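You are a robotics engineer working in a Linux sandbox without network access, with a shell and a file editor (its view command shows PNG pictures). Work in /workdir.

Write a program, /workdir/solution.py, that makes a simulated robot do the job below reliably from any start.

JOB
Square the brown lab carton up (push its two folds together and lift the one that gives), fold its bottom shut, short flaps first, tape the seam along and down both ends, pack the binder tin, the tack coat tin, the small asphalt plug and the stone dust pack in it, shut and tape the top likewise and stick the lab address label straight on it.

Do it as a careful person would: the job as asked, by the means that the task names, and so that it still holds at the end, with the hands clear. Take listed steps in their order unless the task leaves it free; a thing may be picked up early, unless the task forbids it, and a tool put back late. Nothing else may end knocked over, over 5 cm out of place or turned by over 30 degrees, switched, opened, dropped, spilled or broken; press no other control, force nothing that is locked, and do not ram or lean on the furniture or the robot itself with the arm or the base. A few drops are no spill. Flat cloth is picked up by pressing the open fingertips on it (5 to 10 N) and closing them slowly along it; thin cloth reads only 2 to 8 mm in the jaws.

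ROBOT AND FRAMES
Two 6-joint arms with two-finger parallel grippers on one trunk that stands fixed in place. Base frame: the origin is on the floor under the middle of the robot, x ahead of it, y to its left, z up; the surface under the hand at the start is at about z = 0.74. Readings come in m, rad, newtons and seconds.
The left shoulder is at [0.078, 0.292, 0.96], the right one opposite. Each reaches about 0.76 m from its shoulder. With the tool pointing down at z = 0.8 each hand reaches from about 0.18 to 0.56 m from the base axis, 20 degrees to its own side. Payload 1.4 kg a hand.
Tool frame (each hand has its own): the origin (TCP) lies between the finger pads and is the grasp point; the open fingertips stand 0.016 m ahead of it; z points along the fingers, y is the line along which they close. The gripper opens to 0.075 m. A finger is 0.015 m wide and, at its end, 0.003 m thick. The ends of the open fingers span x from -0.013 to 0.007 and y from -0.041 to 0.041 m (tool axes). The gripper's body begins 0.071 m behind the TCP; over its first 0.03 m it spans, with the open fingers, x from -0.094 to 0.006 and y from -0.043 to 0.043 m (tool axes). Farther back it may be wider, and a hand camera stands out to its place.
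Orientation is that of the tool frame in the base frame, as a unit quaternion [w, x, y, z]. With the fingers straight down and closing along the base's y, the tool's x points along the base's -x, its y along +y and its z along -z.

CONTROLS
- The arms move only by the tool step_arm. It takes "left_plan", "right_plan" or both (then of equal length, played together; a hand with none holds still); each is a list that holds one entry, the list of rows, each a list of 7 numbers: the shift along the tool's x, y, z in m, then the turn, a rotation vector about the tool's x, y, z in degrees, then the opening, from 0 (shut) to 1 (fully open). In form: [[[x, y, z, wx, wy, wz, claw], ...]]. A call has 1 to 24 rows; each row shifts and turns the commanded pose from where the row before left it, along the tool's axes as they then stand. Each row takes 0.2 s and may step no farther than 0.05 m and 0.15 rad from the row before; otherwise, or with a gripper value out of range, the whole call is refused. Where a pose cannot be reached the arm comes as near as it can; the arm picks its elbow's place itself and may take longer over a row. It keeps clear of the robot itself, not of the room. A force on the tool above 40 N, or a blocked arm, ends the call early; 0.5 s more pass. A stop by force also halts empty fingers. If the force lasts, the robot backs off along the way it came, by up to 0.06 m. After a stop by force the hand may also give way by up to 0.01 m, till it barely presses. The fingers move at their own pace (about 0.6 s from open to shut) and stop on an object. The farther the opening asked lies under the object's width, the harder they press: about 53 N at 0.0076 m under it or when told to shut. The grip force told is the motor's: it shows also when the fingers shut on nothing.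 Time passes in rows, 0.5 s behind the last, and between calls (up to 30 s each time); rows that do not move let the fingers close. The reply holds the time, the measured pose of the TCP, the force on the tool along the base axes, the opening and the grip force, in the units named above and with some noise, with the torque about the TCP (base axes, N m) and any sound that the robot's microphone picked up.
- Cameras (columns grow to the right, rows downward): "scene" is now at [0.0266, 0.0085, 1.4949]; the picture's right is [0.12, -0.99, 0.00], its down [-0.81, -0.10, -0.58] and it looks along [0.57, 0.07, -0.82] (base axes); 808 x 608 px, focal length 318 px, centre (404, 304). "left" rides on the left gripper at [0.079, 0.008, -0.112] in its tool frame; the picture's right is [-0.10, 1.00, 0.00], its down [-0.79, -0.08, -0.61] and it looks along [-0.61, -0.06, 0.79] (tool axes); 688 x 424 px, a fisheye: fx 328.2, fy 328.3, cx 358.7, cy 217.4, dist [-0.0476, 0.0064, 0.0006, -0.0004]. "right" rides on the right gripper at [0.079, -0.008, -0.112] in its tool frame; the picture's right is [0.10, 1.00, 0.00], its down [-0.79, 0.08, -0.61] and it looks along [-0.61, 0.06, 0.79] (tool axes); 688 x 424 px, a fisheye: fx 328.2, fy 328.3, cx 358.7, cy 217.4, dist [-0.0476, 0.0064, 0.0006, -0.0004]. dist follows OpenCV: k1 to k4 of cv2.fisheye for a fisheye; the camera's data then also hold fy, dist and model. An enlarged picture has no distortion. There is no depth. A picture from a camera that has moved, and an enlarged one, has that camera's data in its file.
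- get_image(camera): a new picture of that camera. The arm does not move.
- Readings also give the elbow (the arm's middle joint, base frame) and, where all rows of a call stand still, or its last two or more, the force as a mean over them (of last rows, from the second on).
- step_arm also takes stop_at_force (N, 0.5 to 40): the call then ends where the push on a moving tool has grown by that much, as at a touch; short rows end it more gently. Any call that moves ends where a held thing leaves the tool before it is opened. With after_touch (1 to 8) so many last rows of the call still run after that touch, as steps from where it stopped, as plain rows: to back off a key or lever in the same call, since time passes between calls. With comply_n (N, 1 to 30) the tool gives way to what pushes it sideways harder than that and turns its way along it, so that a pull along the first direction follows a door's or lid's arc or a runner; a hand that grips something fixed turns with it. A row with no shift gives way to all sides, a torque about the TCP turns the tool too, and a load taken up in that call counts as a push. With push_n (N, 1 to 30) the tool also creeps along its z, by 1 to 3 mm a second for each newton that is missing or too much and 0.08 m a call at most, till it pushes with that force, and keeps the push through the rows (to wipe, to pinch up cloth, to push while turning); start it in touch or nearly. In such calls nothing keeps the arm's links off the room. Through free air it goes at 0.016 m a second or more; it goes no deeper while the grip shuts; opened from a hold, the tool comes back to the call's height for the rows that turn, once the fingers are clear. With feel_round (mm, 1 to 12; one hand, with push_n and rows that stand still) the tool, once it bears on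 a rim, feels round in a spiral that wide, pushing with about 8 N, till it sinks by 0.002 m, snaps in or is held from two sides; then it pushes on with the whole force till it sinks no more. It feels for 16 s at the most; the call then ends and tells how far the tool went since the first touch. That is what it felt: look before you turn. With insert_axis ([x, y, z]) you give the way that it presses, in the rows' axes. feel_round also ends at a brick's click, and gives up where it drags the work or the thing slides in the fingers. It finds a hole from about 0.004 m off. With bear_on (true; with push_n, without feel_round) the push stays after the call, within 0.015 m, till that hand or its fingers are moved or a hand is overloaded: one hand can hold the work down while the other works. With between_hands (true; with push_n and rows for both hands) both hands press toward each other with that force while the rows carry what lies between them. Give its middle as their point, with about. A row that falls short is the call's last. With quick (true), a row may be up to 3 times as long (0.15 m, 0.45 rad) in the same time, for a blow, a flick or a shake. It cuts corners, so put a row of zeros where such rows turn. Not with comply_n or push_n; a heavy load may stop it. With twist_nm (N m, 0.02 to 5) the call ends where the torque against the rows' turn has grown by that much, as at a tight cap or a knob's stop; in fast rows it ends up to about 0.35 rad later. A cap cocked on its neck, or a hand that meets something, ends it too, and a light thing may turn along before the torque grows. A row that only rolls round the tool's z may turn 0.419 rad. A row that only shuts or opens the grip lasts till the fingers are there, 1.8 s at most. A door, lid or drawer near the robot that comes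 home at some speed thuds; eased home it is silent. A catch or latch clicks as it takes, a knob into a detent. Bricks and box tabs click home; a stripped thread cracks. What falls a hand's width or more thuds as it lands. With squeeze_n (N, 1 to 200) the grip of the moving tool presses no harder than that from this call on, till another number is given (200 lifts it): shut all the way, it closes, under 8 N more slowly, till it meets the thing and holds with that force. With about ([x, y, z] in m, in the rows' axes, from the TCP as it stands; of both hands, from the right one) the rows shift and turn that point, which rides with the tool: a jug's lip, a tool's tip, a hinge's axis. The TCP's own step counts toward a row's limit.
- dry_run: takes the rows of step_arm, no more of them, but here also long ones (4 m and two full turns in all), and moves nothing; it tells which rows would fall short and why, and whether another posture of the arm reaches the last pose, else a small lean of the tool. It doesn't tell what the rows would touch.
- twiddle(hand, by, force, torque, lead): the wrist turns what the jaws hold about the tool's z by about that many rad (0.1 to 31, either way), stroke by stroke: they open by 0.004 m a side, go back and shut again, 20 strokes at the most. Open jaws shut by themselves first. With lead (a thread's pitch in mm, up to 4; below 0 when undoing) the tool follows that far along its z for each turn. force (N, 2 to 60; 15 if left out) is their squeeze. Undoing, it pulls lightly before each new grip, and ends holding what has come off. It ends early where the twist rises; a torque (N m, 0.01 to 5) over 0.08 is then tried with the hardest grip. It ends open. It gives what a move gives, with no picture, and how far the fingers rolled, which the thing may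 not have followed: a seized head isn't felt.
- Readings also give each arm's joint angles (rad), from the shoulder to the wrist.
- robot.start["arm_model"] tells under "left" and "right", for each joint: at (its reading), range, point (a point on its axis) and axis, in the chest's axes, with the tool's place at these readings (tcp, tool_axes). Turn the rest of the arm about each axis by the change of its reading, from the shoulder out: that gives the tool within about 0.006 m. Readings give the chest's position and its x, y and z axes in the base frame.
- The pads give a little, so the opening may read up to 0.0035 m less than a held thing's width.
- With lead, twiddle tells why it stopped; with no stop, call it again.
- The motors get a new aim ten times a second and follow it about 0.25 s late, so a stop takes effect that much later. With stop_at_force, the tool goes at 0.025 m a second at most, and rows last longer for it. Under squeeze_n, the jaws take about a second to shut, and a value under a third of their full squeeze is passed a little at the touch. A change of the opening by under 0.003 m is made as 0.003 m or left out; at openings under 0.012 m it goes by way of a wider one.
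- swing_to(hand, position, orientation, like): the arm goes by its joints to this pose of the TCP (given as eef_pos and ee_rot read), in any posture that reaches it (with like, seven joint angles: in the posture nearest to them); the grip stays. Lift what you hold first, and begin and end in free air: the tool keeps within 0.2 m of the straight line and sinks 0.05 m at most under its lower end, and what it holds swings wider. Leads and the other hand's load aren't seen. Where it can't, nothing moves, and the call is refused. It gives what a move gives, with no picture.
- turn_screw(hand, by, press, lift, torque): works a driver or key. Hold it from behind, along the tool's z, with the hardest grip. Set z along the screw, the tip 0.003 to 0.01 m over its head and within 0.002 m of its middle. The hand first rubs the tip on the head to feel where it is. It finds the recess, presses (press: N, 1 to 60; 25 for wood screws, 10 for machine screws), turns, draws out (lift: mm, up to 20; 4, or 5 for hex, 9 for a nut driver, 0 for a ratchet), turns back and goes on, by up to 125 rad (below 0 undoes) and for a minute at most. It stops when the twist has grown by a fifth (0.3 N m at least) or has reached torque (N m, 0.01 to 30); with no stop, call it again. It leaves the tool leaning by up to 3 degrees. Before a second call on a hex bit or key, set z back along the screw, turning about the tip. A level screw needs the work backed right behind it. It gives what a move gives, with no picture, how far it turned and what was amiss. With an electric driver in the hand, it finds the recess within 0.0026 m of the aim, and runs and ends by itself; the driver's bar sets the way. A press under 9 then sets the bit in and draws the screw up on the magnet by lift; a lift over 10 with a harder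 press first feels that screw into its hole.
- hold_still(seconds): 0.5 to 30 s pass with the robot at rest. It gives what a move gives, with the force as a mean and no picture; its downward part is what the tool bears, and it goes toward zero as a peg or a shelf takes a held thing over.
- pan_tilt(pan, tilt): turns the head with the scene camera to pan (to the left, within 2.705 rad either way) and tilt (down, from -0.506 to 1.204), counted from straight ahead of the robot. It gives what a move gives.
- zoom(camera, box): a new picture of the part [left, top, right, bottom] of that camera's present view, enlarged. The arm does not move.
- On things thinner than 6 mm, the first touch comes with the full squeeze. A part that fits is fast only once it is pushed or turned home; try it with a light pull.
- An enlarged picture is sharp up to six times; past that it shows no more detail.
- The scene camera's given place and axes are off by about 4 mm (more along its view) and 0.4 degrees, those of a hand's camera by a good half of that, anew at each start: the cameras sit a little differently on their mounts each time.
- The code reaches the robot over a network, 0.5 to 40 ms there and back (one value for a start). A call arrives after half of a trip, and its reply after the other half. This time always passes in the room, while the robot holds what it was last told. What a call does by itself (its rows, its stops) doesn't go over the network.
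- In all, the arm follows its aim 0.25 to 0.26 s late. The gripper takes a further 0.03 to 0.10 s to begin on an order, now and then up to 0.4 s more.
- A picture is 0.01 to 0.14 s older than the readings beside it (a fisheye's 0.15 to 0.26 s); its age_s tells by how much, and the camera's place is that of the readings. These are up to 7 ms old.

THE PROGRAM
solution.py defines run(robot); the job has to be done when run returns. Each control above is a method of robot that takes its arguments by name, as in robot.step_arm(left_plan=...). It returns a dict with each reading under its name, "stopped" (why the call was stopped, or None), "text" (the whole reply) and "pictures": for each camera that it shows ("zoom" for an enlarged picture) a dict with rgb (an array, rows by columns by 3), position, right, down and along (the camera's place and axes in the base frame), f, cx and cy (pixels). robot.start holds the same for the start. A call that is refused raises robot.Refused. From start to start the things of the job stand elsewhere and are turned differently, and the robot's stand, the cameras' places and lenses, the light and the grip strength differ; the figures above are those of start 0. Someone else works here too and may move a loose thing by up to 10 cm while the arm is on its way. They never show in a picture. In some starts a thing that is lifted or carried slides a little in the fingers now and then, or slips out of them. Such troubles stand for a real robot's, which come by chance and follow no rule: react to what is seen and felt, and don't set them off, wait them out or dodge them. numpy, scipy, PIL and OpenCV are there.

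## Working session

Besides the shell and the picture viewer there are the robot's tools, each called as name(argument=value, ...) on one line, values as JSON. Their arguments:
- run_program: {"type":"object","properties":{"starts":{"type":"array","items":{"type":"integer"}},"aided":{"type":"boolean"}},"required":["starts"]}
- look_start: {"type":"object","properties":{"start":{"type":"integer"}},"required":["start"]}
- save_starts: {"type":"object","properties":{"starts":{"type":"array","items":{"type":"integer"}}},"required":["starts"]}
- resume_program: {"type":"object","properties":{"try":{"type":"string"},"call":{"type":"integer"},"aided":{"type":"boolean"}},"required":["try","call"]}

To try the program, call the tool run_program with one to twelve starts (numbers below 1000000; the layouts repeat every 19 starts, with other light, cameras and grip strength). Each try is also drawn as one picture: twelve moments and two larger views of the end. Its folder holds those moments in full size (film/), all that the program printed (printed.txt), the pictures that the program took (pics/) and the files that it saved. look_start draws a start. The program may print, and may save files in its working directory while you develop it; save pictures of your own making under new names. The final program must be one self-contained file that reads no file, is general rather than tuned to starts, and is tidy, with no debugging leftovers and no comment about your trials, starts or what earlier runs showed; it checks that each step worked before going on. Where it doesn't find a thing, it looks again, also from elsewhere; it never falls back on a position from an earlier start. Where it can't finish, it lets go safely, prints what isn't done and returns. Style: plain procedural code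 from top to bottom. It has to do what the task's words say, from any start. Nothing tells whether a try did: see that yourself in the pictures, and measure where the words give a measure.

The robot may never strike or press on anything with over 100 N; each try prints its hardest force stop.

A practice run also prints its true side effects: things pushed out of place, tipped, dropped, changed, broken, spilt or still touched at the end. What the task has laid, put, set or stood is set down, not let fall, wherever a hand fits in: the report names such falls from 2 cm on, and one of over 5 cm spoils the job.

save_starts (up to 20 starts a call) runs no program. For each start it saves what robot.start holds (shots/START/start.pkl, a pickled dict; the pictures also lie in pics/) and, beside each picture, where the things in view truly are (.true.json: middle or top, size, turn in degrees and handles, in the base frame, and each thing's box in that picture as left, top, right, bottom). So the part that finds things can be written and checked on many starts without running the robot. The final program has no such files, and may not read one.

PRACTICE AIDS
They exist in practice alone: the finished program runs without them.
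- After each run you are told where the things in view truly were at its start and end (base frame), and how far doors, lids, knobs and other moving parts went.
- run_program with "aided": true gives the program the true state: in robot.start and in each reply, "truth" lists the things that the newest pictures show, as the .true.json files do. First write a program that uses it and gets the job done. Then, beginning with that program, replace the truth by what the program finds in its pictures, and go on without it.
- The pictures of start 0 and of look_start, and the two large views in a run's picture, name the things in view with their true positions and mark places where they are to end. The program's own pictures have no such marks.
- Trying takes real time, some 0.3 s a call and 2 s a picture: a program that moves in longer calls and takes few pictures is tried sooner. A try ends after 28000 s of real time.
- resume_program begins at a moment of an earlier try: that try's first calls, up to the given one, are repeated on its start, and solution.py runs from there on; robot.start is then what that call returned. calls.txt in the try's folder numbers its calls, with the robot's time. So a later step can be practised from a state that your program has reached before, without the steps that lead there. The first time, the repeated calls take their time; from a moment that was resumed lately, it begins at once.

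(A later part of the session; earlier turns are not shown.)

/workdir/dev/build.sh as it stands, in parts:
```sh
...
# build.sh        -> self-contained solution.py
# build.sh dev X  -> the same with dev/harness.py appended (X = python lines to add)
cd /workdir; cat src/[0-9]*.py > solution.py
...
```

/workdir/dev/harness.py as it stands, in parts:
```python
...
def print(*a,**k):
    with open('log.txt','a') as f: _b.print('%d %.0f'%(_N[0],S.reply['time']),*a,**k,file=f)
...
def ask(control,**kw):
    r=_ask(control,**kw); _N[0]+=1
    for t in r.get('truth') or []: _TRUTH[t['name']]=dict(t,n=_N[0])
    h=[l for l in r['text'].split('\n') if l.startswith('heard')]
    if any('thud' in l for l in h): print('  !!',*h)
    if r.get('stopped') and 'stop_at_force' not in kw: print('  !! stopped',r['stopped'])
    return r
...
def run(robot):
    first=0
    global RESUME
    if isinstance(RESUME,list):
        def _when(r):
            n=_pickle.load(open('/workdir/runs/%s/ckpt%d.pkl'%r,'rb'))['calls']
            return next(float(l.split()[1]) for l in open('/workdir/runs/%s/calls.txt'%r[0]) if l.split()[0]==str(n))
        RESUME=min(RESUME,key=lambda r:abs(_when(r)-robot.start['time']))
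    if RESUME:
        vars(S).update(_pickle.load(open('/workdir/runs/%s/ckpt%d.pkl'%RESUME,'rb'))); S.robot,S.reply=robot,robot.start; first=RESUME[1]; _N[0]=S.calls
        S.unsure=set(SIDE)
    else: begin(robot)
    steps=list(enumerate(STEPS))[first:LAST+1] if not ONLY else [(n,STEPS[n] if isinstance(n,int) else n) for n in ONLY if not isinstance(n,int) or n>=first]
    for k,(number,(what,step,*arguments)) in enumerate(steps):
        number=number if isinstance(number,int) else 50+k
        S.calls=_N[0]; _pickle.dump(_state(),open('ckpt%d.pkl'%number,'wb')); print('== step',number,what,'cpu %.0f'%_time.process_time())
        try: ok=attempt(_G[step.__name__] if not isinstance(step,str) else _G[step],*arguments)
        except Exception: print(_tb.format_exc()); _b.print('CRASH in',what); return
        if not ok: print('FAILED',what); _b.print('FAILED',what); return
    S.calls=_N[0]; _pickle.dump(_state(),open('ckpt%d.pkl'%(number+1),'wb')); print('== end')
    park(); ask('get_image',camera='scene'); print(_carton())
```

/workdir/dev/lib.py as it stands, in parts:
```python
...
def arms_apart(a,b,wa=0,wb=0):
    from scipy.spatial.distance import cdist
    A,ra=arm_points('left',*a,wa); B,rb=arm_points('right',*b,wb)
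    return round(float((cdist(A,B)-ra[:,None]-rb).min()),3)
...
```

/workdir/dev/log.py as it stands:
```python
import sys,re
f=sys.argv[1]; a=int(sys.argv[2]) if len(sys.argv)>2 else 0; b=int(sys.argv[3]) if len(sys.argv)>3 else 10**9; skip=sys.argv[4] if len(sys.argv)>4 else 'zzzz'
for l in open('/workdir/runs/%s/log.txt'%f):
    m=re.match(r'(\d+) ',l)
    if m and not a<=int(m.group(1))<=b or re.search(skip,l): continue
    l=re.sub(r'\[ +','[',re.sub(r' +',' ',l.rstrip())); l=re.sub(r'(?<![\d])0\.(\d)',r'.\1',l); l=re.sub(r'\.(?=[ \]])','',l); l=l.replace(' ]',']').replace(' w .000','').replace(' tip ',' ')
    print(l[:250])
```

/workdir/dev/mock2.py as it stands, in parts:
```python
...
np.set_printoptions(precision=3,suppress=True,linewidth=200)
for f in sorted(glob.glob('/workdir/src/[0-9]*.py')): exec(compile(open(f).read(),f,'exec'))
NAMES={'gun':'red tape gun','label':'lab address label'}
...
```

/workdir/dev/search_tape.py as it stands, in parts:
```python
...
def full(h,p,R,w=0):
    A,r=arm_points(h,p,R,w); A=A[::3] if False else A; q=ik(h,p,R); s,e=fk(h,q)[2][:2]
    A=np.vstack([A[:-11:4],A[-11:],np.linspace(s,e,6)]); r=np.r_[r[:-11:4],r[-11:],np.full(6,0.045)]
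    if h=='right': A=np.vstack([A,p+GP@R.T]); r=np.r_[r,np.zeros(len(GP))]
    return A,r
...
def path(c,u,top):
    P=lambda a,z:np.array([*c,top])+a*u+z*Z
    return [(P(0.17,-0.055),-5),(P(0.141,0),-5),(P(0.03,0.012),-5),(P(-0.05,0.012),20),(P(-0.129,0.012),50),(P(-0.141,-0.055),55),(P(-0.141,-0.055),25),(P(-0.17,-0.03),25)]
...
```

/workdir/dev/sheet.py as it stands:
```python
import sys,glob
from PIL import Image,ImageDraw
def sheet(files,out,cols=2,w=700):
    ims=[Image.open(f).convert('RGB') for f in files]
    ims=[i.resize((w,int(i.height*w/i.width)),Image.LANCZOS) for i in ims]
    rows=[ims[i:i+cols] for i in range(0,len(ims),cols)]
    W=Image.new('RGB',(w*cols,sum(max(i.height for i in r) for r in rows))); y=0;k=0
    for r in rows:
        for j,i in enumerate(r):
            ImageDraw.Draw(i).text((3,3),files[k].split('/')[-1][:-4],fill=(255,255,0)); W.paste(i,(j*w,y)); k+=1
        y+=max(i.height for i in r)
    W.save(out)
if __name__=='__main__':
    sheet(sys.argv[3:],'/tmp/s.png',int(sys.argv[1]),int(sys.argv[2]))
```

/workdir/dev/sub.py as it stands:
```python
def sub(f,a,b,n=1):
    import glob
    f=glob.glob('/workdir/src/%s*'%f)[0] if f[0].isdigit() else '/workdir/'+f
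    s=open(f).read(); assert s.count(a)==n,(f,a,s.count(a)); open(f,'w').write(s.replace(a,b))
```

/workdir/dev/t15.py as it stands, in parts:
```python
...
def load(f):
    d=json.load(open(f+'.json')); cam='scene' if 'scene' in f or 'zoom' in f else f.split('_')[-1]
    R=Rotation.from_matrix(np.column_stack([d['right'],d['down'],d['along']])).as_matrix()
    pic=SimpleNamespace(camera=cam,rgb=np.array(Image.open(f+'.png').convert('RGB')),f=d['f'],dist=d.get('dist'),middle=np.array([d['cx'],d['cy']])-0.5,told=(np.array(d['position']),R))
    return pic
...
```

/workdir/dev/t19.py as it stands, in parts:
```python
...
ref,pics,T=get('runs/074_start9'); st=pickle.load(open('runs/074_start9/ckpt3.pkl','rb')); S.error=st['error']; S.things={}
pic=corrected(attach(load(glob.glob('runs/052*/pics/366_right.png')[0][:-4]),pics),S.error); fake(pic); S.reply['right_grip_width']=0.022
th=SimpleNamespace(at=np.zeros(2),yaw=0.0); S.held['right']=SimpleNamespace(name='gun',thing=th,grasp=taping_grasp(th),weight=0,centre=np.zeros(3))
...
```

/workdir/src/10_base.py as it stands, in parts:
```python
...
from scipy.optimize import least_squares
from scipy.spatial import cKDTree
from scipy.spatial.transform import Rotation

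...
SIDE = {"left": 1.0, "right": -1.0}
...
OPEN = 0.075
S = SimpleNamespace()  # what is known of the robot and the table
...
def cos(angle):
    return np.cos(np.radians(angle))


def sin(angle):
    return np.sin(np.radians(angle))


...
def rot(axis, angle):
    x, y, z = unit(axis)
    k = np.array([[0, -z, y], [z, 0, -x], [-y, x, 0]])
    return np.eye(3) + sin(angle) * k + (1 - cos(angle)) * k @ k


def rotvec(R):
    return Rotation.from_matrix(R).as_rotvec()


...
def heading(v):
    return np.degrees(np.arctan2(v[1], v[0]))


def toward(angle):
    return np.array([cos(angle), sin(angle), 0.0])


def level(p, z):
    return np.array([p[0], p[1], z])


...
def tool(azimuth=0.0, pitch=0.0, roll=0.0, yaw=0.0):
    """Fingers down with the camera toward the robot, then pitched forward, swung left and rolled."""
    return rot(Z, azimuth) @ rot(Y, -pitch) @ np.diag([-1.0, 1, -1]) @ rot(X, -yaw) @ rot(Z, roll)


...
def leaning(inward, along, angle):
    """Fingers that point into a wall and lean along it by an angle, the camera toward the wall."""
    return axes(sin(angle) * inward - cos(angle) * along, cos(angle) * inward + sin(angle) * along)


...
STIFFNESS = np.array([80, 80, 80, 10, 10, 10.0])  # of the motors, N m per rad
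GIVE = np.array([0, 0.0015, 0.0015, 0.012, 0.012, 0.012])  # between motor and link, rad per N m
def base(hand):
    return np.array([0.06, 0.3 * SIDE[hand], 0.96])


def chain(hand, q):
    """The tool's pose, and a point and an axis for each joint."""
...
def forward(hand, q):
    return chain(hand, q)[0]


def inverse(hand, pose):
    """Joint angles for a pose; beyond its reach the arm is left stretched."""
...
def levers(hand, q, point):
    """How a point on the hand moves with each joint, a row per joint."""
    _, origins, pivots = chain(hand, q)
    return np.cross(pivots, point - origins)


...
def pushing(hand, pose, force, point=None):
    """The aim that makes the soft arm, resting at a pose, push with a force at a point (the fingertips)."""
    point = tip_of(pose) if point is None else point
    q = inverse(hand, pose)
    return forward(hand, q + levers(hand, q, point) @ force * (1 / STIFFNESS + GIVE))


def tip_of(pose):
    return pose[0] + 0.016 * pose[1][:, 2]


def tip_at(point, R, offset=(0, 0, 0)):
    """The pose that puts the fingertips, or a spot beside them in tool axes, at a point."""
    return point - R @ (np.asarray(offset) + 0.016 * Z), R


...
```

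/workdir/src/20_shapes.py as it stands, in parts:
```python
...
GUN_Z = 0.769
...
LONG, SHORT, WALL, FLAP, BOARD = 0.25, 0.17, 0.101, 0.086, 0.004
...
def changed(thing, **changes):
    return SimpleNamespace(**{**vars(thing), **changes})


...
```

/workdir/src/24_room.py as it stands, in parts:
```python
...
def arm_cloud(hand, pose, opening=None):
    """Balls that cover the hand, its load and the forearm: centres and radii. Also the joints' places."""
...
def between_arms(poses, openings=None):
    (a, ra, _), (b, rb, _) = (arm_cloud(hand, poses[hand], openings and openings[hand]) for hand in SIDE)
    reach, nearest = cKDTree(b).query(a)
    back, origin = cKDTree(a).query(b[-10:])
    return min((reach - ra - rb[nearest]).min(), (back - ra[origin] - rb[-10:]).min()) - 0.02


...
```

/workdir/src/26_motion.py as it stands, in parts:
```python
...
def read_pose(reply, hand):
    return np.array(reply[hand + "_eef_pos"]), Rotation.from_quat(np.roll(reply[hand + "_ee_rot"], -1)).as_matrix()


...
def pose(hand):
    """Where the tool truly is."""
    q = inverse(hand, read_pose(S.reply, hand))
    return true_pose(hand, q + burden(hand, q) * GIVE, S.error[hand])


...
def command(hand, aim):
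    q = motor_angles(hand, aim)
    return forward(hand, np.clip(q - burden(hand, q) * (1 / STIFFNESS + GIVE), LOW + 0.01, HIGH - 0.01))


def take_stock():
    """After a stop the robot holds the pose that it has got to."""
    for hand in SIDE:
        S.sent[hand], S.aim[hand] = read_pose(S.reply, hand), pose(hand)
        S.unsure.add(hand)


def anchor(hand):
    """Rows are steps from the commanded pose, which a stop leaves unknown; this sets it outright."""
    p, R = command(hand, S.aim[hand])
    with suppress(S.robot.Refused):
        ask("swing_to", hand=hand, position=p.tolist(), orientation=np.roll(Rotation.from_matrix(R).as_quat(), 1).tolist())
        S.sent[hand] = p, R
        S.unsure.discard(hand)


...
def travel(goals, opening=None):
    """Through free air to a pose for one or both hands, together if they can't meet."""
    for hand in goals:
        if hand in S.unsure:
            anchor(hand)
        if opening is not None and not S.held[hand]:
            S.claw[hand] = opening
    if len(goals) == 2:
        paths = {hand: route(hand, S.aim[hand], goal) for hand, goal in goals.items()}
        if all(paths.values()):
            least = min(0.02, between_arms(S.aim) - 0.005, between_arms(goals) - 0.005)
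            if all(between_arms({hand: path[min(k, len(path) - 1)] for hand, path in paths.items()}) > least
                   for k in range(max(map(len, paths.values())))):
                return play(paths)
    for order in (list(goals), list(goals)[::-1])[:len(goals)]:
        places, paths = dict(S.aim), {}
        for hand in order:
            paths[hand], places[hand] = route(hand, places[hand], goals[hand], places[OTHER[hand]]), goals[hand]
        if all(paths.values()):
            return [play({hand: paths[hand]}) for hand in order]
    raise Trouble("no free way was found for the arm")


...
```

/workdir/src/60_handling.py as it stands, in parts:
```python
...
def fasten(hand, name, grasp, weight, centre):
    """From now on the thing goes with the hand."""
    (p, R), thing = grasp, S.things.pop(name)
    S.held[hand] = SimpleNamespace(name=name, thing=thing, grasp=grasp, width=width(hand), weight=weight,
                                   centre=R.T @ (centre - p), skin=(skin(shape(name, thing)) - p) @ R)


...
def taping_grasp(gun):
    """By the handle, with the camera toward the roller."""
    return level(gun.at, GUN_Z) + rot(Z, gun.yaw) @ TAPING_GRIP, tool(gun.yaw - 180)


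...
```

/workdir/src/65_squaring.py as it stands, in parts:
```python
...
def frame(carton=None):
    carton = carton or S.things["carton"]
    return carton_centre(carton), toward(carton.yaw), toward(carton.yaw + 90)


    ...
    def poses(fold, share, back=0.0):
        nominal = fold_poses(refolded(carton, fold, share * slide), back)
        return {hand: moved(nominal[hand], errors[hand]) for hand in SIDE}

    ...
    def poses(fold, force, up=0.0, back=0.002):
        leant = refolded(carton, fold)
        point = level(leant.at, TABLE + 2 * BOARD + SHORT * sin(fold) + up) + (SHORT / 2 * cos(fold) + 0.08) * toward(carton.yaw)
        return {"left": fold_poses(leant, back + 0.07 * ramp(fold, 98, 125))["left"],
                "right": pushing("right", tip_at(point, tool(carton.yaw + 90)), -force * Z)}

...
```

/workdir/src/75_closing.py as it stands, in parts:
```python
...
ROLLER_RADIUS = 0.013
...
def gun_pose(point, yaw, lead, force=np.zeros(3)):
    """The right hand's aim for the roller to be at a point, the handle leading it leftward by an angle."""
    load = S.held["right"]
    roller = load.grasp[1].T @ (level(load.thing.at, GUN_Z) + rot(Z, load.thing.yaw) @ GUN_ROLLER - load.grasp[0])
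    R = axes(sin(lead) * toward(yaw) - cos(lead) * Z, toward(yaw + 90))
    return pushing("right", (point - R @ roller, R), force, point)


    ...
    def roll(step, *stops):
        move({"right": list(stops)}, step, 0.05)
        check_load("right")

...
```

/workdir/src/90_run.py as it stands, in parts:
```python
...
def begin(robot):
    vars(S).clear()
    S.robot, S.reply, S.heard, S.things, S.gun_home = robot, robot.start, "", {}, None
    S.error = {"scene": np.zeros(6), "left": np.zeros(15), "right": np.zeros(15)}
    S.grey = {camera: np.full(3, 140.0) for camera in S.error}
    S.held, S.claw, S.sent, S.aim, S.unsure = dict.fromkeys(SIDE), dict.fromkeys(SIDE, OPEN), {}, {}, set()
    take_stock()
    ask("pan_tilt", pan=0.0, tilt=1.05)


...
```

View /workdir/runs/081_start47/film.png

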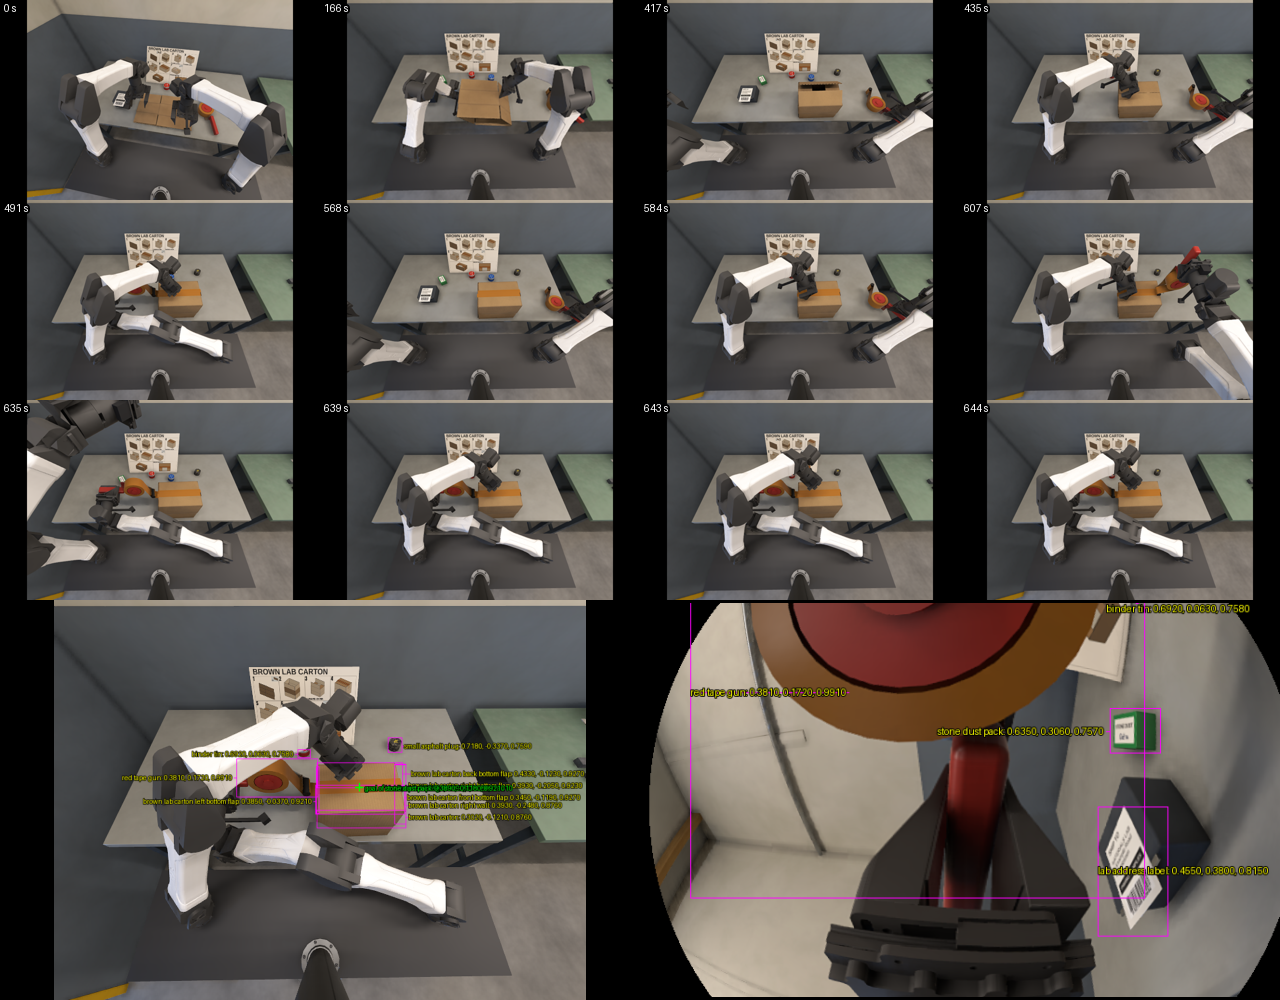

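```bash
cd /workdir; python3 dev/log.py 081_start47 190 224 | cut -c1-200; cat > /tmp/q.py <<'EOF'
import sys,pickle,glob; sys.path.insert(0,'/workdir')
for f in sorted(glob.glob('/workdir/src/[0-9]*.py')): exec(open(f).read())
np.set_printoptions(precision=3,suppress=True,linewidth=200)
vars(S).update(pickle.load(open('/workdir/runs/081_start47/ckpt12.pkl','rb')))
carton=S.things['carton']=changed(S.things['carton'],at=np.array([0.39,-0.12]),yaw=-90)
centre,u,v=frame()
def rep(n,rest,aim):
    a=command('left',rest); b=command('left',aim)
    print(n,'pos %.3f ang %.3f'%(np.linalg.norm(a[0]-b[0]),np.linalg.norm(rotvec(a[1].T@b[1]))),inverse('left',rest).round(2),(inverse('left',aim)-inverse('left',rest)).round(2))
for name,Fs in (('near',(9,13)),('far',(9,10))):
    inward = v if name == "near" else -v
    hinge = centre + WALL / 2 * Z - (SHORT + BOARD) / 2 * inward + 0.015 * u
    pitch, bearing = (-6, [-0.02, 0.005, -0.013]) if name == "near" else (28, [0.01, 0.012, -0.028])
    R = rot(v, -50) @ tool(carton.yaw + 90, pitch)
    def finger(angle, force=0.0, up=0.0):
        touch, slant = hinge + FLAP * (cos(angle) * Z + sin(angle) * inward) + up * Z, min(8, 90 - angle)
        return pushing("left", tip_at(touch, R, bearing), force * (sin(slant) * inward - cos(slant) * Z), touch)
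    for F in Fs:
        for a in (0,45,90): rep('%s %d N %d'%(name,F,a),finger(a),finger(a,F))
rest = tip_at(centre + (WALL / 2 + BOARD) * Z - 0.06 * u, leaning(u, -Z, 55) @ rot(Z, 180))
rep('hold 20',rest,pushing('left',rest,-20*Z))
point = centre + (WALL / 2 + BOARD) * Z - 0.04 * u + 0.03 * v
brace = tip_at(point, tool(heading(point - base("left")), 25, 95, -15))
for F in (13,17): rep('brace %d'%F,brace,pushing("left", brace, -F * Z - 3 * u))
EOF
python3 /tmp/q.py; grep -n "blocked" -r runs/*/log.txt runs/*/printed.txt | cut -c1-140 | head -20
```

```text
198 324 carton on flaps [.396 -.12] -88.7 fold 90.0 share .95 err [2.9 -1.1] .3 wall 88 bot 93,87,0,53 top -,0,-,-1
204 342 !! stopped stopped in row 2 (left hand): the arm was blocked; the commanded pose is now the measured one
204 342 !! at [('fold_flaps', 1680), ('fold_long_flap', 1663), ('move', 551)] ('left', array([.435, -.159, .946]), [.5, .3, 1.2]) ('right', array([.204, -.524, 1.035]), [-.4, .6, -.4])
205 342 fold_flaps: the move was stopped: stopped in row 2 (left hand): the arm was blocked; the commanded pose is now the measured one
211 352 carton on flaps [.373 -.116] -87.9 fold 90.0 share .93 err [4.3 -1.9] -.1 wall 89 bot -,88,-,52 top -,-,-,-
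211 352 choose put the carton (.39 -.12 -90) 145
212 352 carton on flaps [.373 -.116] -88.1 fold 90.0 share .93 err [4.3 -1.9] -.2 wall 89 bot -,88,-,52 top -,-,-,-
220 381 == step 12 tape its bottom cpu 4
224 387 seen scene gun err [3.1 3.4] 2.0 share .99 vis 1.00
near 9 N 0 pos 0.064 ang 0.217 [-0.83  0.41  1.48  0.6  -0.63 -1.  ] [0.01 0.06 0.04 0.09 0.11 0.02]
near 9 N 45 pos 0.065 ang 0.208 [-0.73  0.61  1.26  0.67 -0.69 -0.9 ] [0.01 0.06 0.04 0.08 0.12 0.02]
near 9 N 90 pos 0.068 ang 0.213 [-0.7   0.74  1.29  0.54 -0.71 -0.87] [-0.    0.06  0.04  0.09  0.1   0.02]
near 13 N 0 pos 0.092 ang 0.314 [-0.83  0.41  1.48  0.6  -0.63 -1.  ] [0.01 0.08 0.06 0.13 0.16 0.03]
near 13 N 45 pos 0.094 ang 0.300 [-0.73  0.61  1.26  0.67 -0.69 -0.9 ] [0.01 0.09 0.06 0.11 0.17 0.03]
near 13 N 90 pos 0.097 ang 0.308 [-0.7   0.74  1.29  0.54 -0.71 -0.87] [-0.    0.09  0.06  0.13  0.15  0.03]
far 9 N 0 pos 0.098 ang 0.291 [-0.68  0.72  1.05  0.42 -0.23 -1.03] [-0.01  0.07  0.05  0.17  0.02  0.04]
far 9 N 45 pos 0.098 ang 0.295 [-0.77  0.52  1.47  0.19 -0.16 -1.08] [-0.01  0.07  0.05  0.17  0.02  0.04]
far 9 N 90 pos 0.095 ang 0.282 [-0.81  0.53  1.72 -0.06 -0.13 -1.11] [0.   0.07 0.05 0.16 0.04 0.04]
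far 10 N 0 pos 0.109 ang 0.324 [-0.68  0.72  1.05  0.42 -0.23 -1.03] [-0.01  0.08  0.06  0.19  0.03  0.04]
far 10 N 45 pos 0.108 ang 0.328 [-0.77  0.52  1.47  0.19 -0.16 -1.08] [-0.01  0.07  0.06  0.19  0.02  0.04]
far 10 N 90 pos 0.105 ang 0.313 [-0.81  0.53  1.72 -0.06 -0.13 -1.11] [0.   0.07 0.05 0.18 0.04 0.04]
hold 20 pos 0.119 ang 0.413 [-0.72  0.55  1.31  0.85 -0.44  0.75] [0.   0.13 0.09 0.17 0.1  0.  ]
brace 13 pos 0.116 ang 0.411 [-0.8   0.55  1.33  0.82 -0.27  1.67] [ 0.01  0.09  0.07  0.22  0.05 -0.04]
brace 17 pos 0.144 ang 0.514 [-0.8   0.55  1.33  0.82 -0.27  1.67] [ 0.01  0.12  0.09  0.27  0.05 -0.05]
runs/077_start1/log.txt:49:156 213   !! stopped stopped in row 4 (left hand): the arm was blocked; the commanded pose is now the measured on
runs/077_start1/log.txt:51:157 213 square_carton: the move was stopped: stopped in row 4 (left hand): the arm was blocked; the commanded pos
runs/080_start20/log.txt:80:223 359   !! stopped stopped in row 5 (left hand): the arm was blocked; the commanded pose is now the measured o
runs/080_start20/log.txt:82:224 359 fold_flaps: the move was stopped: stopped in row 5 (left hand): the arm was blocked; the commanded pose 
runs/080_start40/log.txt:71:223 375   !! stopped stopped in row 5 (left hand): the arm was blocked; the commanded pose is now the measured o
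runs/080_start40/log.txt:73:224 375 fold_flaps: the move was stopped: stopped in row 5 (left hand): the arm was blocked; the commanded pose 
runs/080_start47/log.txt:72:211 344   !! stopped stopped in row 5 (left hand): the arm was blocked; the commanded pose is now the measured o
runs/080_start47/log.txt:74:212 344 fold_flaps: the move was stopped: stopped in row 5 (left hand): the arm was blocked; the commanded pose 
runs/080_start52/log.txt:81:238 382   !! stopped stopped in row 5 (left hand): the arm was blocked; the commanded pose is now the measured o
runs/080_start52/log.txt:83:239 382 fold_flaps: the move was stopped: stopped in row 5 (left hand): the arm was blocked; the commanded pose 
runs/081_start47/log.txt:7:204 342   !! stopped stopped in row 2 (left hand): the arm was blocked; the commanded pose is now the measured on
runs/081_start47/log.txt:9:205 342 fold_flaps: the move was stopped: stopped in row 2 (left hand): the arm was blocked; the commanded pose i
runs/014_start15/printed.txt:9:[10] F24 t=17.2 rt=18 | l p=[0.3752 0.2994 0.7555] e=[0. 0. 0.] er=[0. 0. 0.] F=[0.6, 3.1, 1.0] w=0.0 | r p=[
runs/053_start9/printed.txt:4:up 471.8 roller [ 0.153  -0.017   0.0041] F [0. 0. 0.] [0.2, -1.5, -1.9] box [ 0.0045 -0.0075  0.    ] 75.9 84
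runs/054_start9/printed.txt:4:pitch60 14 e [0. 0. 0.] 0.0 er 0.0 dq [0. 0. 0. 0. 0. 0.] [-0.3, 0.8, 0.2] stopped in row 3 (right hand): the 
runs/054_start9/printed.txt:8:pitch45far 14 e [0. 0. 0.] 0.0 er 0.0 dq [0. 0. 0. 0. 0. 0.] [-1.8, 0.8, -0.3] stopped in row 4 (right hand): 
runs/064_start9/printed.txt:7:19 left press 512.1 roller [-0.159  0.     0.033] lam 83 er 0.05 box 0.014 -88.4 [0.8, -0.4, -2.9] stopped in 
```

```bash
cd /workdir; cat dev/mock2.py; cat dev/mock_stubs.py | head -60
```

```text
"""kinematic mock of the real program: python3 dev/mock2.py 0 1 2 ... ; perception is replaced by the truth"""
import sys,glob,pickle,time,traceback,collections,numpy as np
sys.path.insert(0,'/workdir/dev')
from layouts import truth
np.set_printoptions(precision=3,suppress=True,linewidth=200)
for f in sorted(glob.glob('/workdir/src/[0-9]*.py')): exec(compile(open(f).read(),f,'exec'))
NAMES={'gun':'red tape gun','label':'lab address label'}
class Mock:
    class Refused(Exception): pass
    def __init__(s,n):
        s.start=pickle.load(open(f'/workdir/shots/{n}/start.pkl','rb')); s.T=truth(n)
        f=f'/workdir/runs/070_start{n}/b.pkl'
        if n in(4,8,13,17): s.T.update({t['name']:t for t in pickle.load(open(f,'rb'))['truth']})
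        if n==15: s.T['red tape gun']=dict(centre=[0.37,-0.275,0.769],yaw=10)
        s.r={k:v for k,v in s.start.items() if k not in('pictures','truth')}; s.P={h:read_pose(s.r,h) for h in SIDE}; s.low={}; s.calls=0; s.pics=0
    def reply(s,dt=0.0,**k):
        s.r['time']+=dt; s.calls+=1
        for h in SIDE: s.r[h+'_eef_pos']=list(s.P[h][0]); s.r[h+'_ee_rot']=list(np.roll(Rotation.from_matrix(s.P[h][1]).as_quat(),1))
        return {**s.r,'text':'','stopped':None,**k}
    def mark(s,what,value):
        names=[f.name for f in traceback.extract_stack() if '/src/' in f.filename and f.name not in('run','attempt','play','ask','move','shift','travel','<listcomp>','park','settle','grip')]
        key=('/'.join(names[-2:]),what)
        s.low[key]=min(s.low.get(key,1),value)
    def step_arm(s,**kw):
        pl={h:kw[h+'_plan'][0] for h in SIDE if h+'_plan' in kw}; n=len(next(iter(pl.values())))
        assert all(len(r)==n for r in pl.values()) and 1<=n<=24
        for i in range(n):
            for h,rows in pl.items():
                r=np.array(rows[i]); assert np.linalg.norm(r[:3])<=0.05 and np.linalg.norm(np.radians(r[3:6]))<=0.15 and 0<=r[6]<=1
                p,R=s.P[h]; s.P[h]=(p+R@r[:3],R@turned(np.radians(r[3:6]))); s.r[h+'_grip_width']=max(0.075*r[6],s.between(h))
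                if CHECK and (i%2 or i==n-1):
                    s.mark(h+' limit',0.4*freedom(h,s.P[h])+0.004); pts,rad,_=arm_cloud(h,s.P[h],s.r[h+'_grip_width']+0.008*(s.between(h)>0))
                    s.mark(h+' body',(gaps(stacked(BODY),pts)-rad).min())
                    for name,th in S.things.items():
                        if name!='carton' and name not in [l.name for l in S.held.values() if l]: s.mark(h+' '+name,(gaps(stacked(shape(name,th)),pts)-rad).min())
            if CHECK and (i%2 or i==n-1): s.mark('arms',between_arms(s.P))
        return s.reply(0.2*n+0.5,stopped='touch' if 'stop_at_force' in kw else None)
    def between(s,h): return 0.0
    def hold_still(s,seconds): return s.reply(seconds)
    def pan_tilt(s,pan,tilt): return s.reply(1)
    def swing_to(s,hand,position,orientation):
        s.P[hand]=(np.array(position),Rotation.from_quat(np.roll(orientation,-1)).as_matrix()); return s.reply(1)
def photo(camera): S.robot.pics+=1
def close_up(*a): S.robot.pics+=1
def corrected(p,e): return p
def solve_errors(ref,pics): return S.error,S.things['poster'],['left','right']*10
def look_round():
    park(); T=S.robot.T; t=T['brown lab carton inside']; a=t['yaw']; at=(np.array(t['top'])+0.0445*toward(a+90)+0.085*toward(a))[:2]
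    front,mid=TABLES[S.robot.n]; S.table=np.array([front,front+0.7,mid-0.7,mid+0.7]); S.overview=None
    S.things={'poster':SimpleNamespace(at=np.array([front+0.46,mid]),yaw=0.0,lean=30.0),'carton':SimpleNamespace(at=at,yaw=a,stance='lying',fold=2.0,upper=(0,0,0,0),lower=(0,0,0,0))}
    for n in('gun','label',*ITEMS):
        t=T[NAMES.get(n,n)]; note(n,SimpleNamespace(at=np.array(t['centre'][:2]),yaw=t['yaw']+90*(n=='label')))
TABLES=pickle.load(open('/workdir/dev/tables.pkl','rb'))
exec(open('/workdir/dev/mock_stubs.py').read())
CHECK='-q' not in sys.argv
if __name__=='__main__':
  for n in [int(a) for a in sys.argv[1:] if a.isdigit()] or range(19):
    M=Mock(n); M.n=n; t0=time.process_time()
    try: run(M)
    except Exception: print(''.join(traceback.format_exc().splitlines(True)[-7:]))
    print(f"== {n}: t={M.r['time']:.0f} calls={M.calls} pics={M.pics} cpu={time.process_time()-t0:.1f}",'; '.join(f'{a} {b} {v*1000:.0f}' for (a,b),v in M.low.items() if v<0.003))
def survey(): park()
def seen_from_head(name,guess): S.robot.pics+=1; return changed(guess)
def spot(hand,name): S.robot.pics+=1; return S.things[name]
def see_carton(*g): S.robot.pics+=1; return note('carton',g[0] if g else S.things['carton'])
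def regauge_gun(): S.robot.pics+=1
_pb=press_between
def press_between(poses,force): _pb(poses,0 if force<14 else force)
_clasp=clasp
def check_load(hand): pass
_take=take
def take(hand,name,grasp,opening,size,*a):
    S.robot.between=lambda h: size if h==hand else 0.0
    _take(hand,name,grasp,opening,size,*a)
_put=put_down
def put_down(hand,t): _put(hand,t); S.robot.between=lambda h:0.0
_Trouble=Trouble
SOFT=('missed','not between','did not stick','not cut','far enough')
import re as _re
def soften(fname):
    import inspect
    src=inspect.getsource(globals()[fname])
    for w in SOFT: src=_re.sub(r'raise Trouble\(f?"[^"]*%s[^"]*"\)'%w,'pass',src)
    exec(compile(src,'/src/'+fname,'exec'),globals())
for n_ in('break_folds','carry_carton','tape_seam','fold_short_flaps'): soften(n_)
_choose=choose
def choose(options,measure,what,enough=0.012,least=0.0):
    o,free=roomiest(options,measure,enough)
    if free<min(enough,0.008) or VERB: print('   choose',what,round(free*1000),brief(o) if VERB else '')
    if free<least: raise Trouble('no room to '+what)
    return o
VERB='-v' in sys.argv
def brief(o):
    if isinstance(o,SimpleNamespace): return '(%.2f %.2f %.0f)'%(*o.at[:2],o.yaw)
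    if isinstance(o,np.ndarray): return str(o.round(3)) if o.ndim==1 else 'z'+str(o[:,2].round(2))
    if isinstance(o,(tuple,list)): return '['+' '.join(map(brief,o))+']'
    return str(o)
def attempt(step,*a):
    t=time.process_time(); t0=S.reply['time']; step(*a)
    if VERB: print(step.__name__,*a,'cpu %.1f sim %.0f'%(time.process_time()-t,S.reply['time']-t0))
    return True
STEPS=[(w,globals()[f.__name__],*a) for w,f,*a in STEPS]
_lower=lower
def lower(hand,goal,opening): _lower(hand,goal,opening); S.robot.between=lambda h:0.0
```

```bash
cd /workdir; cat > /tmp/q.py <<'EOF'
import sys,pickle,glob; sys.path.insert(0,'/workdir')
for f in sorted(glob.glob('/workdir/src/[0-9]*.py')): exec(open(f).read())
np.set_printoptions(precision=3,suppress=True,linewidth=200)
vars(S).update(pickle.load(open('/workdir/runs/081_start47/ckpt12.pkl','rb')))
S.reply={'right_grip_width':0.022}
g=S.things['gun']; fasten('right','gun',taping_grasp(g),4.9,level(g.at,GUN_Z)+0.01*toward(g.yaw)); S.claw={'left':0,'right':0.022}
def near(P):
    (a,ra,_),(b,rb,_)=(arm_cloud(h,P[h]) for h in SIDE)
    D=np.linalg.norm(a[:,None]-b[None],axis=2)-ra[:,None]-rb[None]; i,j=np.unravel_index(D.argmin(),D.shape)
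    return '%.0f l%d/%d %s r%d/%d %s'%(D.min()*1000,i,len(a),a[i],j,len(b),b[j])
def upper(P):
    b,rb,_=arm_cloud('right',P['right']); J=chain('left',inverse('left',P['left']))[1]; a=np.linspace(J[1],J[2],20)
    D=np.linalg.norm(a[:,None]-b[None],axis=2)-rb[None]; i,j=np.unravel_index(D.argmin(),D.shape); return 'upper %.0f %s r%d %s'%(D.min()*1000,a[i],j,b[j])
for at,yaw in (((0.392,-0.118),-88.3),((0.41,-0.14),-90),((0.39,-0.14),-90),((0.41,-0.12),-90),((0.39,-0.16),-90)):
  for stance in ('on flaps','upright'):
    carton=S.things['carton']=changed(S.things['carton'],at=np.array(at),yaw=yaw,stance=stance)
    centre,u,v=frame()
    top, wall = WALL / 2 + BOARD + ROLLER_RADIUS, LONG / 2 + BOARD + ROLLER_RADIUS
    gun=lambda along,height,lead,force=np.zeros(3): gun_pose(centre + along * u + height * Z - 0.002 * v, carton.yaw, lead, force)
    point = centre + (WALL / 2 + BOARD) * Z - 0.04 * u + 0.03 * v
    brace = tip_at(point, tool(heading(point - base("left")), 25, 95, -15))
    for F in (0,11):
      P={'left':command('left',pushing('left',brace,-F*Z-3*u*(F>0))),'right':command('right',gun(-0.157,top-0.021,85))}
      print(at,stance,F,near(P),upper(P), 'J',inverse('right',P['right']).round(2) if F==0 else '')
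EOF
python3 /tmp/q.py; COLS=1; python3 dev/sheet.py 2 640 runs/081_start47/pics/296_scene.png runs/081_start47/pics/294_scene.png 2>&1 | tail -1; ls runs/081_start47/pics | sed -n 55,75p | tr '\n' ' '
```

```text
(0.392, -0.118) on flaps 0 45 l145/316 [ 0.41  -0.009  0.975] r426/576 [0.414 0.033 0.96 ] upper 53 [0.12  0.238 1.066] r236 [0.17  0.246 1.05 ] J [ 1.32  1.21  0.81 -0.58 -1.27 -1.57]
(0.392, -0.118) on flaps 11 8 l134/316 [0.355 0.03  0.952] r423/576 [0.363 0.03  0.951] upper 47 [0.126 0.233 1.061] r236 [0.17  0.246 1.05 ] J 
(0.392, -0.118) upright 0 48 l145/316 [ 0.41  -0.009  0.89 ] r426/576 [0.415 0.037 0.876] upper 82 [0.097 0.262 1.005] r224 [0.169 0.278 0.97 ] J [ 1.32  1.4   0.76 -0.72 -1.27 -1.57]
(0.392, -0.118) upright 11 7 l144/316 [0.369 0.055 0.863] r453/576 [0.363 0.056 0.861] upper 79 [0.099 0.26  1.002] r224 [0.169 0.278 0.97 ] J 
(0.41, -0.14) on flaps 0 45 l145/316 [ 0.429 -0.032  0.975] r426/576 [0.437 0.01  0.96 ] upper 66 [0.141 0.215 1.078] r236 [0.198 0.23  1.05 ] J [ 1.27  1.16  0.91 -0.64 -1.24 -1.57]
(0.41, -0.14) on flaps 11 10 l134/316 [0.376 0.007 0.948] r469/576 [0.385 0.009 0.948] upper 55 [0.156 0.203 1.079] r248 [0.199 0.202 1.046] J 
(0.41, -0.14) upright 0 49 l145/316 [ 0.429 -0.032  0.891] r426/576 [0.438 0.013 0.876] upper 102 [0.113 0.245 1.021] r224 [0.199 0.262 0.969] J [ 1.27  1.35  0.87 -0.79 -1.24 -1.57]
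(0.41, -0.14) upright 11 4 l144/316 [0.39  0.032 0.858] r455/576 [0.386 0.032 0.858] upper 97 [0.117 0.242 1.016] r224 [0.199 0.262 0.969] J 
(0.39, -0.14) on flaps 0 45 l145/316 [ 0.411 -0.032  0.975] r426/576 [0.417 0.01  0.959] upper 56 [0.128 0.225 1.072] r236 [0.179 0.231 1.049] J [ 1.3   1.13  0.97 -0.67 -1.27 -1.57]
(0.39, -0.14) on flaps 11 7 l134/316 [0.358 0.008 0.95 ] r423/576 [0.365 0.008 0.95 ] upper 48 [0.135 0.219 1.066] r236 [0.179 0.231 1.049] J 
(0.39, -0.14) upright 0 49 l145/316 [ 0.411 -0.032  0.891] r426/576 [0.417 0.014 0.874] upper 89 [0.097 0.259 1.003] r224 [0.179 0.263 0.968] J [ 1.3   1.32  0.93 -0.82 -1.27 -1.57]
(0.39, -0.14) upright 11 8 l144/316 [0.373 0.033 0.86 ] r453/576 [0.365 0.035 0.86 ] upper 84 [0.107 0.25  1.01 ] r224 [0.179 0.263 0.968] J 
(0.41, -0.12) on flaps 0 45 l145/316 [ 0.427 -0.012  0.975] r426/576 [0.437 0.03  0.961] upper 72 [0.138 0.223 1.084] r248 [0.199 0.221 1.048] J [ 1.28  1.29  0.64 -0.5  -1.25 -1.57]
(0.41, -0.12) on flaps 11 10 l144/316 [0.395 0.043 0.944] r459/576 [0.385 0.043 0.941] upper 61 [0.145 0.217 1.077] r248 [0.199 0.221 1.048] J 
(0.41, -0.12) upright 0 49 l145/316 [ 0.428 -0.012  0.891] r426/576 [0.438 0.033 0.877] upper 105 [0.112 0.249 1.024] r236 [0.2   0.253 0.967] J [ 1.28  1.49  0.56 -0.63 -1.25 -1.57]
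(0.41, -0.12) upright 11 2 l144/316 [0.387 0.051 0.86 ] r455/576 [0.386 0.052 0.86 ] upper 99 [0.116 0.246 1.02 ] r236 [0.2   0.253 0.967] J 
(0.39, -0.16) on flaps 0 46 l145/316 [ 0.413 -0.051  0.975] r426/576 [ 0.416 -0.009  0.957] upper 51 [0.137 0.21  1.077] r236 [0.179 0.211 1.047] J [ 1.29  1.04  1.16 -0.76 -1.27 -1.57]
(0.39, -0.16) on flaps 11 4 l134/316 [ 0.361 -0.01   0.948] r423/576 [ 0.365 -0.011  0.948] upper 41 [0.145 0.205 1.069] r236 [0.179 0.211 1.047] J 
(0.39, -0.16) upright 0 49 l145/316 [ 0.413 -0.052  0.891] r426/576 [ 0.417 -0.006  0.873] upper 87 [0.098 0.256 1.001] r208 [0.178 0.271 0.97 ] J [ 1.29  1.24  1.13 -0.92 -1.27 -1.57]
(0.39, -0.16) upright 11 8 l198/316 [ 0.358 -0.01   0.865] r423/576 [ 0.366 -0.009  0.864] upper 82 [0.114 0.239 1.016] r224 [0.179 0.243 0.966] J 
FileNotFoundError: [Errno 2] No such file or directory: 'runs/081_start47/pics/296_scene.png'
292_scene.json 292_scene.png 295_scene.json 295_scene.png 297_scene.json 297_scene.png 299_scene.json 299_scene.png 301_scene.json 301_scene.png 303_scene.json 303_scene.png 304_zoom.json 304_zoom.png 307_right.json 307_right.png 309_scene.json 309_scene.png 311_scene.json 311_scene.png 313_scene.json 
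```

```bash
cd /workdir; cat > /tmp/e.py <<'EOF'
import sys; sys.path.insert(0,'dev')
from sub import sub
sub('24','''    (a, ra, _), (b, rb, _) = (arm_cloud(hand, poses[hand], openings and openings[hand]) for hand in SIDE)
    reach, nearest = cKDTree(b).query(a)
    back, origin = cKDTree(a).query(b[-10:])
    return min((reach - ra - rb[nearest]).min(), (back - ra[origin] - rb[-10:]).min()) - 0.02
''','''    (a, ra), (b, rb) = ((np.vstack([points, np.linspace(joints[1], joints[2], 14)]), np.r_[radii, np.full(14, 0.027)])
                        for points, radii, joints in (arm_cloud(hand, poses[hand], openings and openings[hand]) for hand in SIDE))
    return (cdist(a, b) - ra[:, None] - rb).min() - 0.02
''')
sub('10','from scipy.spatial import cKDTree\n','from scipy.spatial.distance import cdist\n')
sub('10','''    """The aim that makes the soft arm, resting at a pose, push with a force at a point (the fingertips)."""
    point = tip_of(pose) if point is None else point
    q = inverse(hand, pose)
    return forward(hand, q + levers(hand, q, point) @ force * (1 / STIFFNESS + GIVE))
''','''    """The aim that makes the soft arm, resting at a pose, push with a force at a point (the fingertips).
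    An aim too far off would count as a blocked arm, which limits the force."""
    point = tip_of(pose) if point is None else point
    q = inverse(hand, pose)
    bend = levers(hand, q, point) @ force * (1 / STIFFNESS + GIVE)
    return forward(hand, q + bend * 0.1 / max(0.1, np.linalg.norm(bend @ levers(hand, q, pose[0]))))
''')
sub('26','''    for hand in goals:
        if hand in S.unsure:
            anchor(hand)
''','''    for hand in goals:
''')
sub('26','''    """After a stop the robot holds the pose that it has got to."""
    for hand in SIDE:
        S.sent[hand], S.aim[hand] = read_pose(S.reply, hand), pose(hand)
        S.unsure.add(hand)


def anchor(hand):
    """Rows are steps from the commanded pose, which a stop leaves unknown; this sets it outright."""
    p, R = command(hand, S.aim[hand])
    with suppress(S.robot.Refused):
        ask("swing_to", hand=hand, position=p.tolist(), orientation=np.roll(Rotation.from_matrix(R).as_quat(), 1).tolist())
        S.sent[hand] = p, R
        S.unsure.discard(hand)
''','''    """Rows are steps from the commanded pose, which a stop leaves unknown: set it to where the hands are."""
    for hand in SIDE:
        S.sent[hand], S.aim[hand] = read_pose(S.reply, hand), pose(hand)
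        p, R = S.sent[hand] = command(hand, S.aim[hand])
        with suppress(S.robot.Refused):
            ask("swing_to", hand=hand, position=p.tolist(), orientation=np.roll(Rotation.from_matrix(R).as_quat(), 1).tolist())
''')
sub('26','S.sent[hand], S.aim[hand] = read_pose(S.reply, hand), pose(hand)\n        p, R','S.aim[hand] = pose(hand)\n        p, R')
sub('90','S.held, S.claw, S.sent, S.aim, S.unsure = dict.fromkeys(SIDE), dict.fromkeys(SIDE, OPEN), {}, {}, set()','S.held, S.claw, S.sent, S.aim = dict.fromkeys(SIDE), dict.fromkeys(SIDE, OPEN), {}, {}')
sub('dev/harness.py','        S.unsure=set(SIDE)\n','')
EOF
python3 /tmp/e.py; grep -n "unsure\|cKDTree\|take_stock\|stop_at_force" src/*.py; cat src/65_squaring.py
```

```text
src/26_motion.py:50:def take_stock():
src/26_motion.py:76:            take_stock()
src/90_run.py:9:    take_stock()
# ---------------------------------------------------------------- squaring the carton

def frame(carton=None):
    carton = carton or S.things["carton"]
    return carton_centre(carton), toward(carton.yaw), toward(carton.yaw + 90)


def fold_poses(carton, back=0.0):
    """Shut fingertips at the two folds of the lying carton, which is how it is pushed open."""
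    centre, u, v = frame(carton)
    corner = (LONG / 2 + BOARD + SHORT / 2 * cos(carton.fold) + back) * u
    steep, upright = ramp(carton.fold, 55, 85), tool(carton.yaw + 90)
    low, high = TABLE + 0.006 + 0.007 * steep, TABLE + 0.005 + SHORT * sin(carton.fold) - 0.007 * steep
    return {"left": tip_at(level(centre - corner, low), rot(v, -40 - 18 * ramp(carton.fold, 88, 115)) @ upright, -0.003 * Y),
            "right": tip_at(level(centre + corner, high), rot(v, 30) @ upright, 0.003 * Y)}


def drag_flat_carton():
    """Slide the flat carton, with a fingertip of each hand on it, to where both folds can be reached."""
    def measures(place):
        yield spacing("carton", place)
        world = obstacles(["carton", "table"])
        yield from (room(hand, pose, world, 0) for hand, pose in fold_poses(place, 0.02).items())

    for _ in range(4):
        survey()
        carton = see_carton()
        front = max(0.31, S.table[0] + 0.11)
        place = choose([changed(carton, at=np.array([front + dx, y]), yaw=-90.0) for dx, y in
                        product((0, 0.02, -0.015), (-0.1, -0.12, -0.08, -0.14, -0.16, -0.18, -0.06, -0.04))], measures, "open the carton", 0.02)
        if apart(carton.at, place.at) < 0.02 and abs(carton.yaw - place.yaw) < 5:
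            return
        ways = [[changed(carton, at=carton.at + (place.at - carton.at) * s ** np.array([a, b]), yaw=carton.yaw + (place.yaw - carton.yaw) * s ** c)
                 for s in np.linspace(0, 1, 9)] for a, b, c in product((1, 0.5, 2), repeat=3)]
        way, _ = roomiest(ways, lambda way: (spacing("carton", stop) for stop in way[1:]), min(0.012, spacing("carton", carton)))

        def tips(stop, height):
            return {hand: tip_at(level(stop.at, TABLE + height) - 0.11 * side * toward(stop.yaw),
                                 tool(stop.yaw + 90 - 25 * side, 20 * ramp(stop.at[0], 0.3, 0.45)))
                    for hand, side in SIDE.items()}

        travel(tips(carton, 0.05), 0.0)
        if apart(see_carton().at, carton.at) > 0.02:
            continue
        move(together(tips(carton, 0.03), tips(carton, 0.004)), 0.005)
        move(together(*(tips(stop, 0.004) for stop in way)))
        for _ in range(3):
            move({hand: [moved(S.aim[hand], level(goal[0] - pose(hand)[0], 0).clip(-0.02, 0.02))] for hand, goal in tips(place, 0).items()})
        move(together(tips(note("carton", place), 0.012), tips(place, 0.06)), 0.015)
    raise Trouble("the flat carton would not slide")


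def break_folds(carton):
    """Push the two folds of the flat carton together and lift the right one until it gives."""
    _, u, _ = frame(carton)
    outside = fold_poses(carton, 0.015)
    travel({hand: moved(pose, 0.04 * Z) for hand, pose in outside.items()}, 0.0)
    if apart(see_carton().at, carton.at) > 0.01:
        raise Trouble("the carton has been moved")
    move(together({hand: moved(pose, 0.012 * Z) for hand, pose in outside.items()}))
    move(together({hand: moved(pose, -0.016 * Z) for hand, pose in outside.items()}), 0.003)
    heights = {"left": tip("left")[2] + 0.002, "right": tip("right")[2] + 0.008}
    outside = {hand: moved(pose, (heights[hand] - tip_of(pose)[2]) * Z) for hand, pose in outside.items()}
    move(together({hand: moved(pose, 0.003 * Z) for hand, pose in outside.items()}))
    settle(outside)
    for _ in range(6):
        move({hand: [moved(S.aim[hand], 0.0045 * side * u + 0.7 * (heights[hand] - tip(hand)[2]) * Z)] for hand, side in SIDE.items()})
    held = {hand: (tip(hand) - 0.016 * outside[hand][1][:, 2], outside[hand][1]) for hand in SIDE}
    span = np.linalg.norm(tip("right") - tip("left"))
    if abs(span - LONG - SHORT - 0.008) > 0.012:
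        raise Trouble("the fingertips missed the carton's folds")
    for force, up in ((4, 0), (8, 0), (10, 0.015), (10, 0.035), (14, 0.035), (17, 0.035), (20, 0.035), (23, 0.035)):
        poses = {"left": held["left"], "right": moved(held["right"], up * Z)}
        press_between(poses, force)
        if np.linalg.norm(tip("right") - tip("left")) < span - 0.006:
            return held
    raise Trouble("the carton's folds did not give")


def press_between(poses, force):
    way = unit(tip_of(poses["right"]) - tip_of(poses["left"]))
    move({hand: [pushing(hand, poses[hand], SIDE[hand] * force * way - (hand == "left") * Z)] for hand in SIDE}, 0.008)


def refolded(carton, fold, slide=0.0):
    """The lying carton opened to another angle about its left fold, and slid to the right."""
    along = SHORT / 2 * (cos(fold) - cos(carton.fold)) + slide
    return changed(carton, at=carton.at + along * toward(carton.yaw)[:2], fold=fold)


def bend_open(carton, errors):
    """Lead the upper fold on its arc past square, since the carton springs back. While it stands
    square it is pushed to the right, which gives the left hand room to lean away."""
    slide = np.clip(refolded(carton, 90).at[1] + 0.09, 0, 0.08)

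    def poses(fold, share, back=0.0):
        nominal = fold_poses(refolded(carton, fold, share * slide), back)
        return {hand: moved(nominal[hand], errors[hand]) for hand in SIDE}

    for fold in (20, 30, 45, 60, 75, 88):
        if fold > carton.fold:
            press_between(poses(fold, 0), np.interp(fold, (45, 60, 75), (11, 7, 4)))
    for fold in (88, 100, 110, 119):
        press_between(poses(fold, 1), 4)
    wait(12)
    move(together(*(poses(fold, 1) for fold in (108, 96, 84, 74))))
    move(together({hand: moved(pose, 0.02 * Z) for hand, pose in poses(74, 1, 0.035).items()}))
    note("carton", refolded(carton, 76.0, slide))


def lean_over(carton):
    """A fingertip on the upper wall leans the carton over as far as it goes; then it springs back to square."""
    def poses(fold, force, up=0.0, back=0.002):
        leant = refolded(carton, fold)
        point = level(leant.at, TABLE + 2 * BOARD + SHORT * sin(fold) + up) + (SHORT / 2 * cos(fold) + 0.08) * toward(carton.yaw)
        return {"left": fold_poses(leant, back + 0.07 * ramp(fold, 98, 125))["left"],
                "right": pushing("right", tip_at(point, tool(carton.yaw + 90)), -force * Z)}

    travel({hand: moved(pose, 0.015 * Z) for hand, pose in poses(carton.fold, 0, 0.02, 0.03).items()}, 0.0)
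    move(together(poses(carton.fold, 0, 0.004), poses(carton.fold, 4)), 0.006)
    move(together(*(poses(fold, 5) for fold in np.linspace(carton.fold, 137, 9)[1:])), 0.008)
    wait(25)
    move({"right": [poses(fold, 2)["right"] for fold in (130, 120, 110, 100, 90)] + [poses(88, 0, 0.04)["right"]]})
    note("carton", refolded(carton, 90.0))


def square_carton():
    for _ in range(5):
        survey()
        known = S.things["carton"]
        carton = see_carton(known, *(refolded(known, fold) for fold in (FLAT, 30.0, 55.0, 80.0)))
        if carton.fold > 84:
            return
        if carton.fold > 70:
            lean_over(carton)
        elif carton.fold < 25:
            note("carton", refolded(carton, FLAT))
            drag_flat_carton()
            carton = S.things["carton"]
            held, nominal = break_folds(carton), fold_poses(carton)
            bend_open(carton, {hand: held[hand][0] - nominal[hand][0] for hand in SIDE})
        else:
            travel({hand: moved(pose, 0.015 * Z) for hand, pose in fold_poses(carton, 0.03).items()}, 0.0)
            move(together(fold_poses(carton, 0.004)), 0.005)
            bend_open(carton, dict.fromkeys(SIDE, np.zeros(3)))
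        park()
        wait(3)
    raise Trouble("the carton does not stay square")
```

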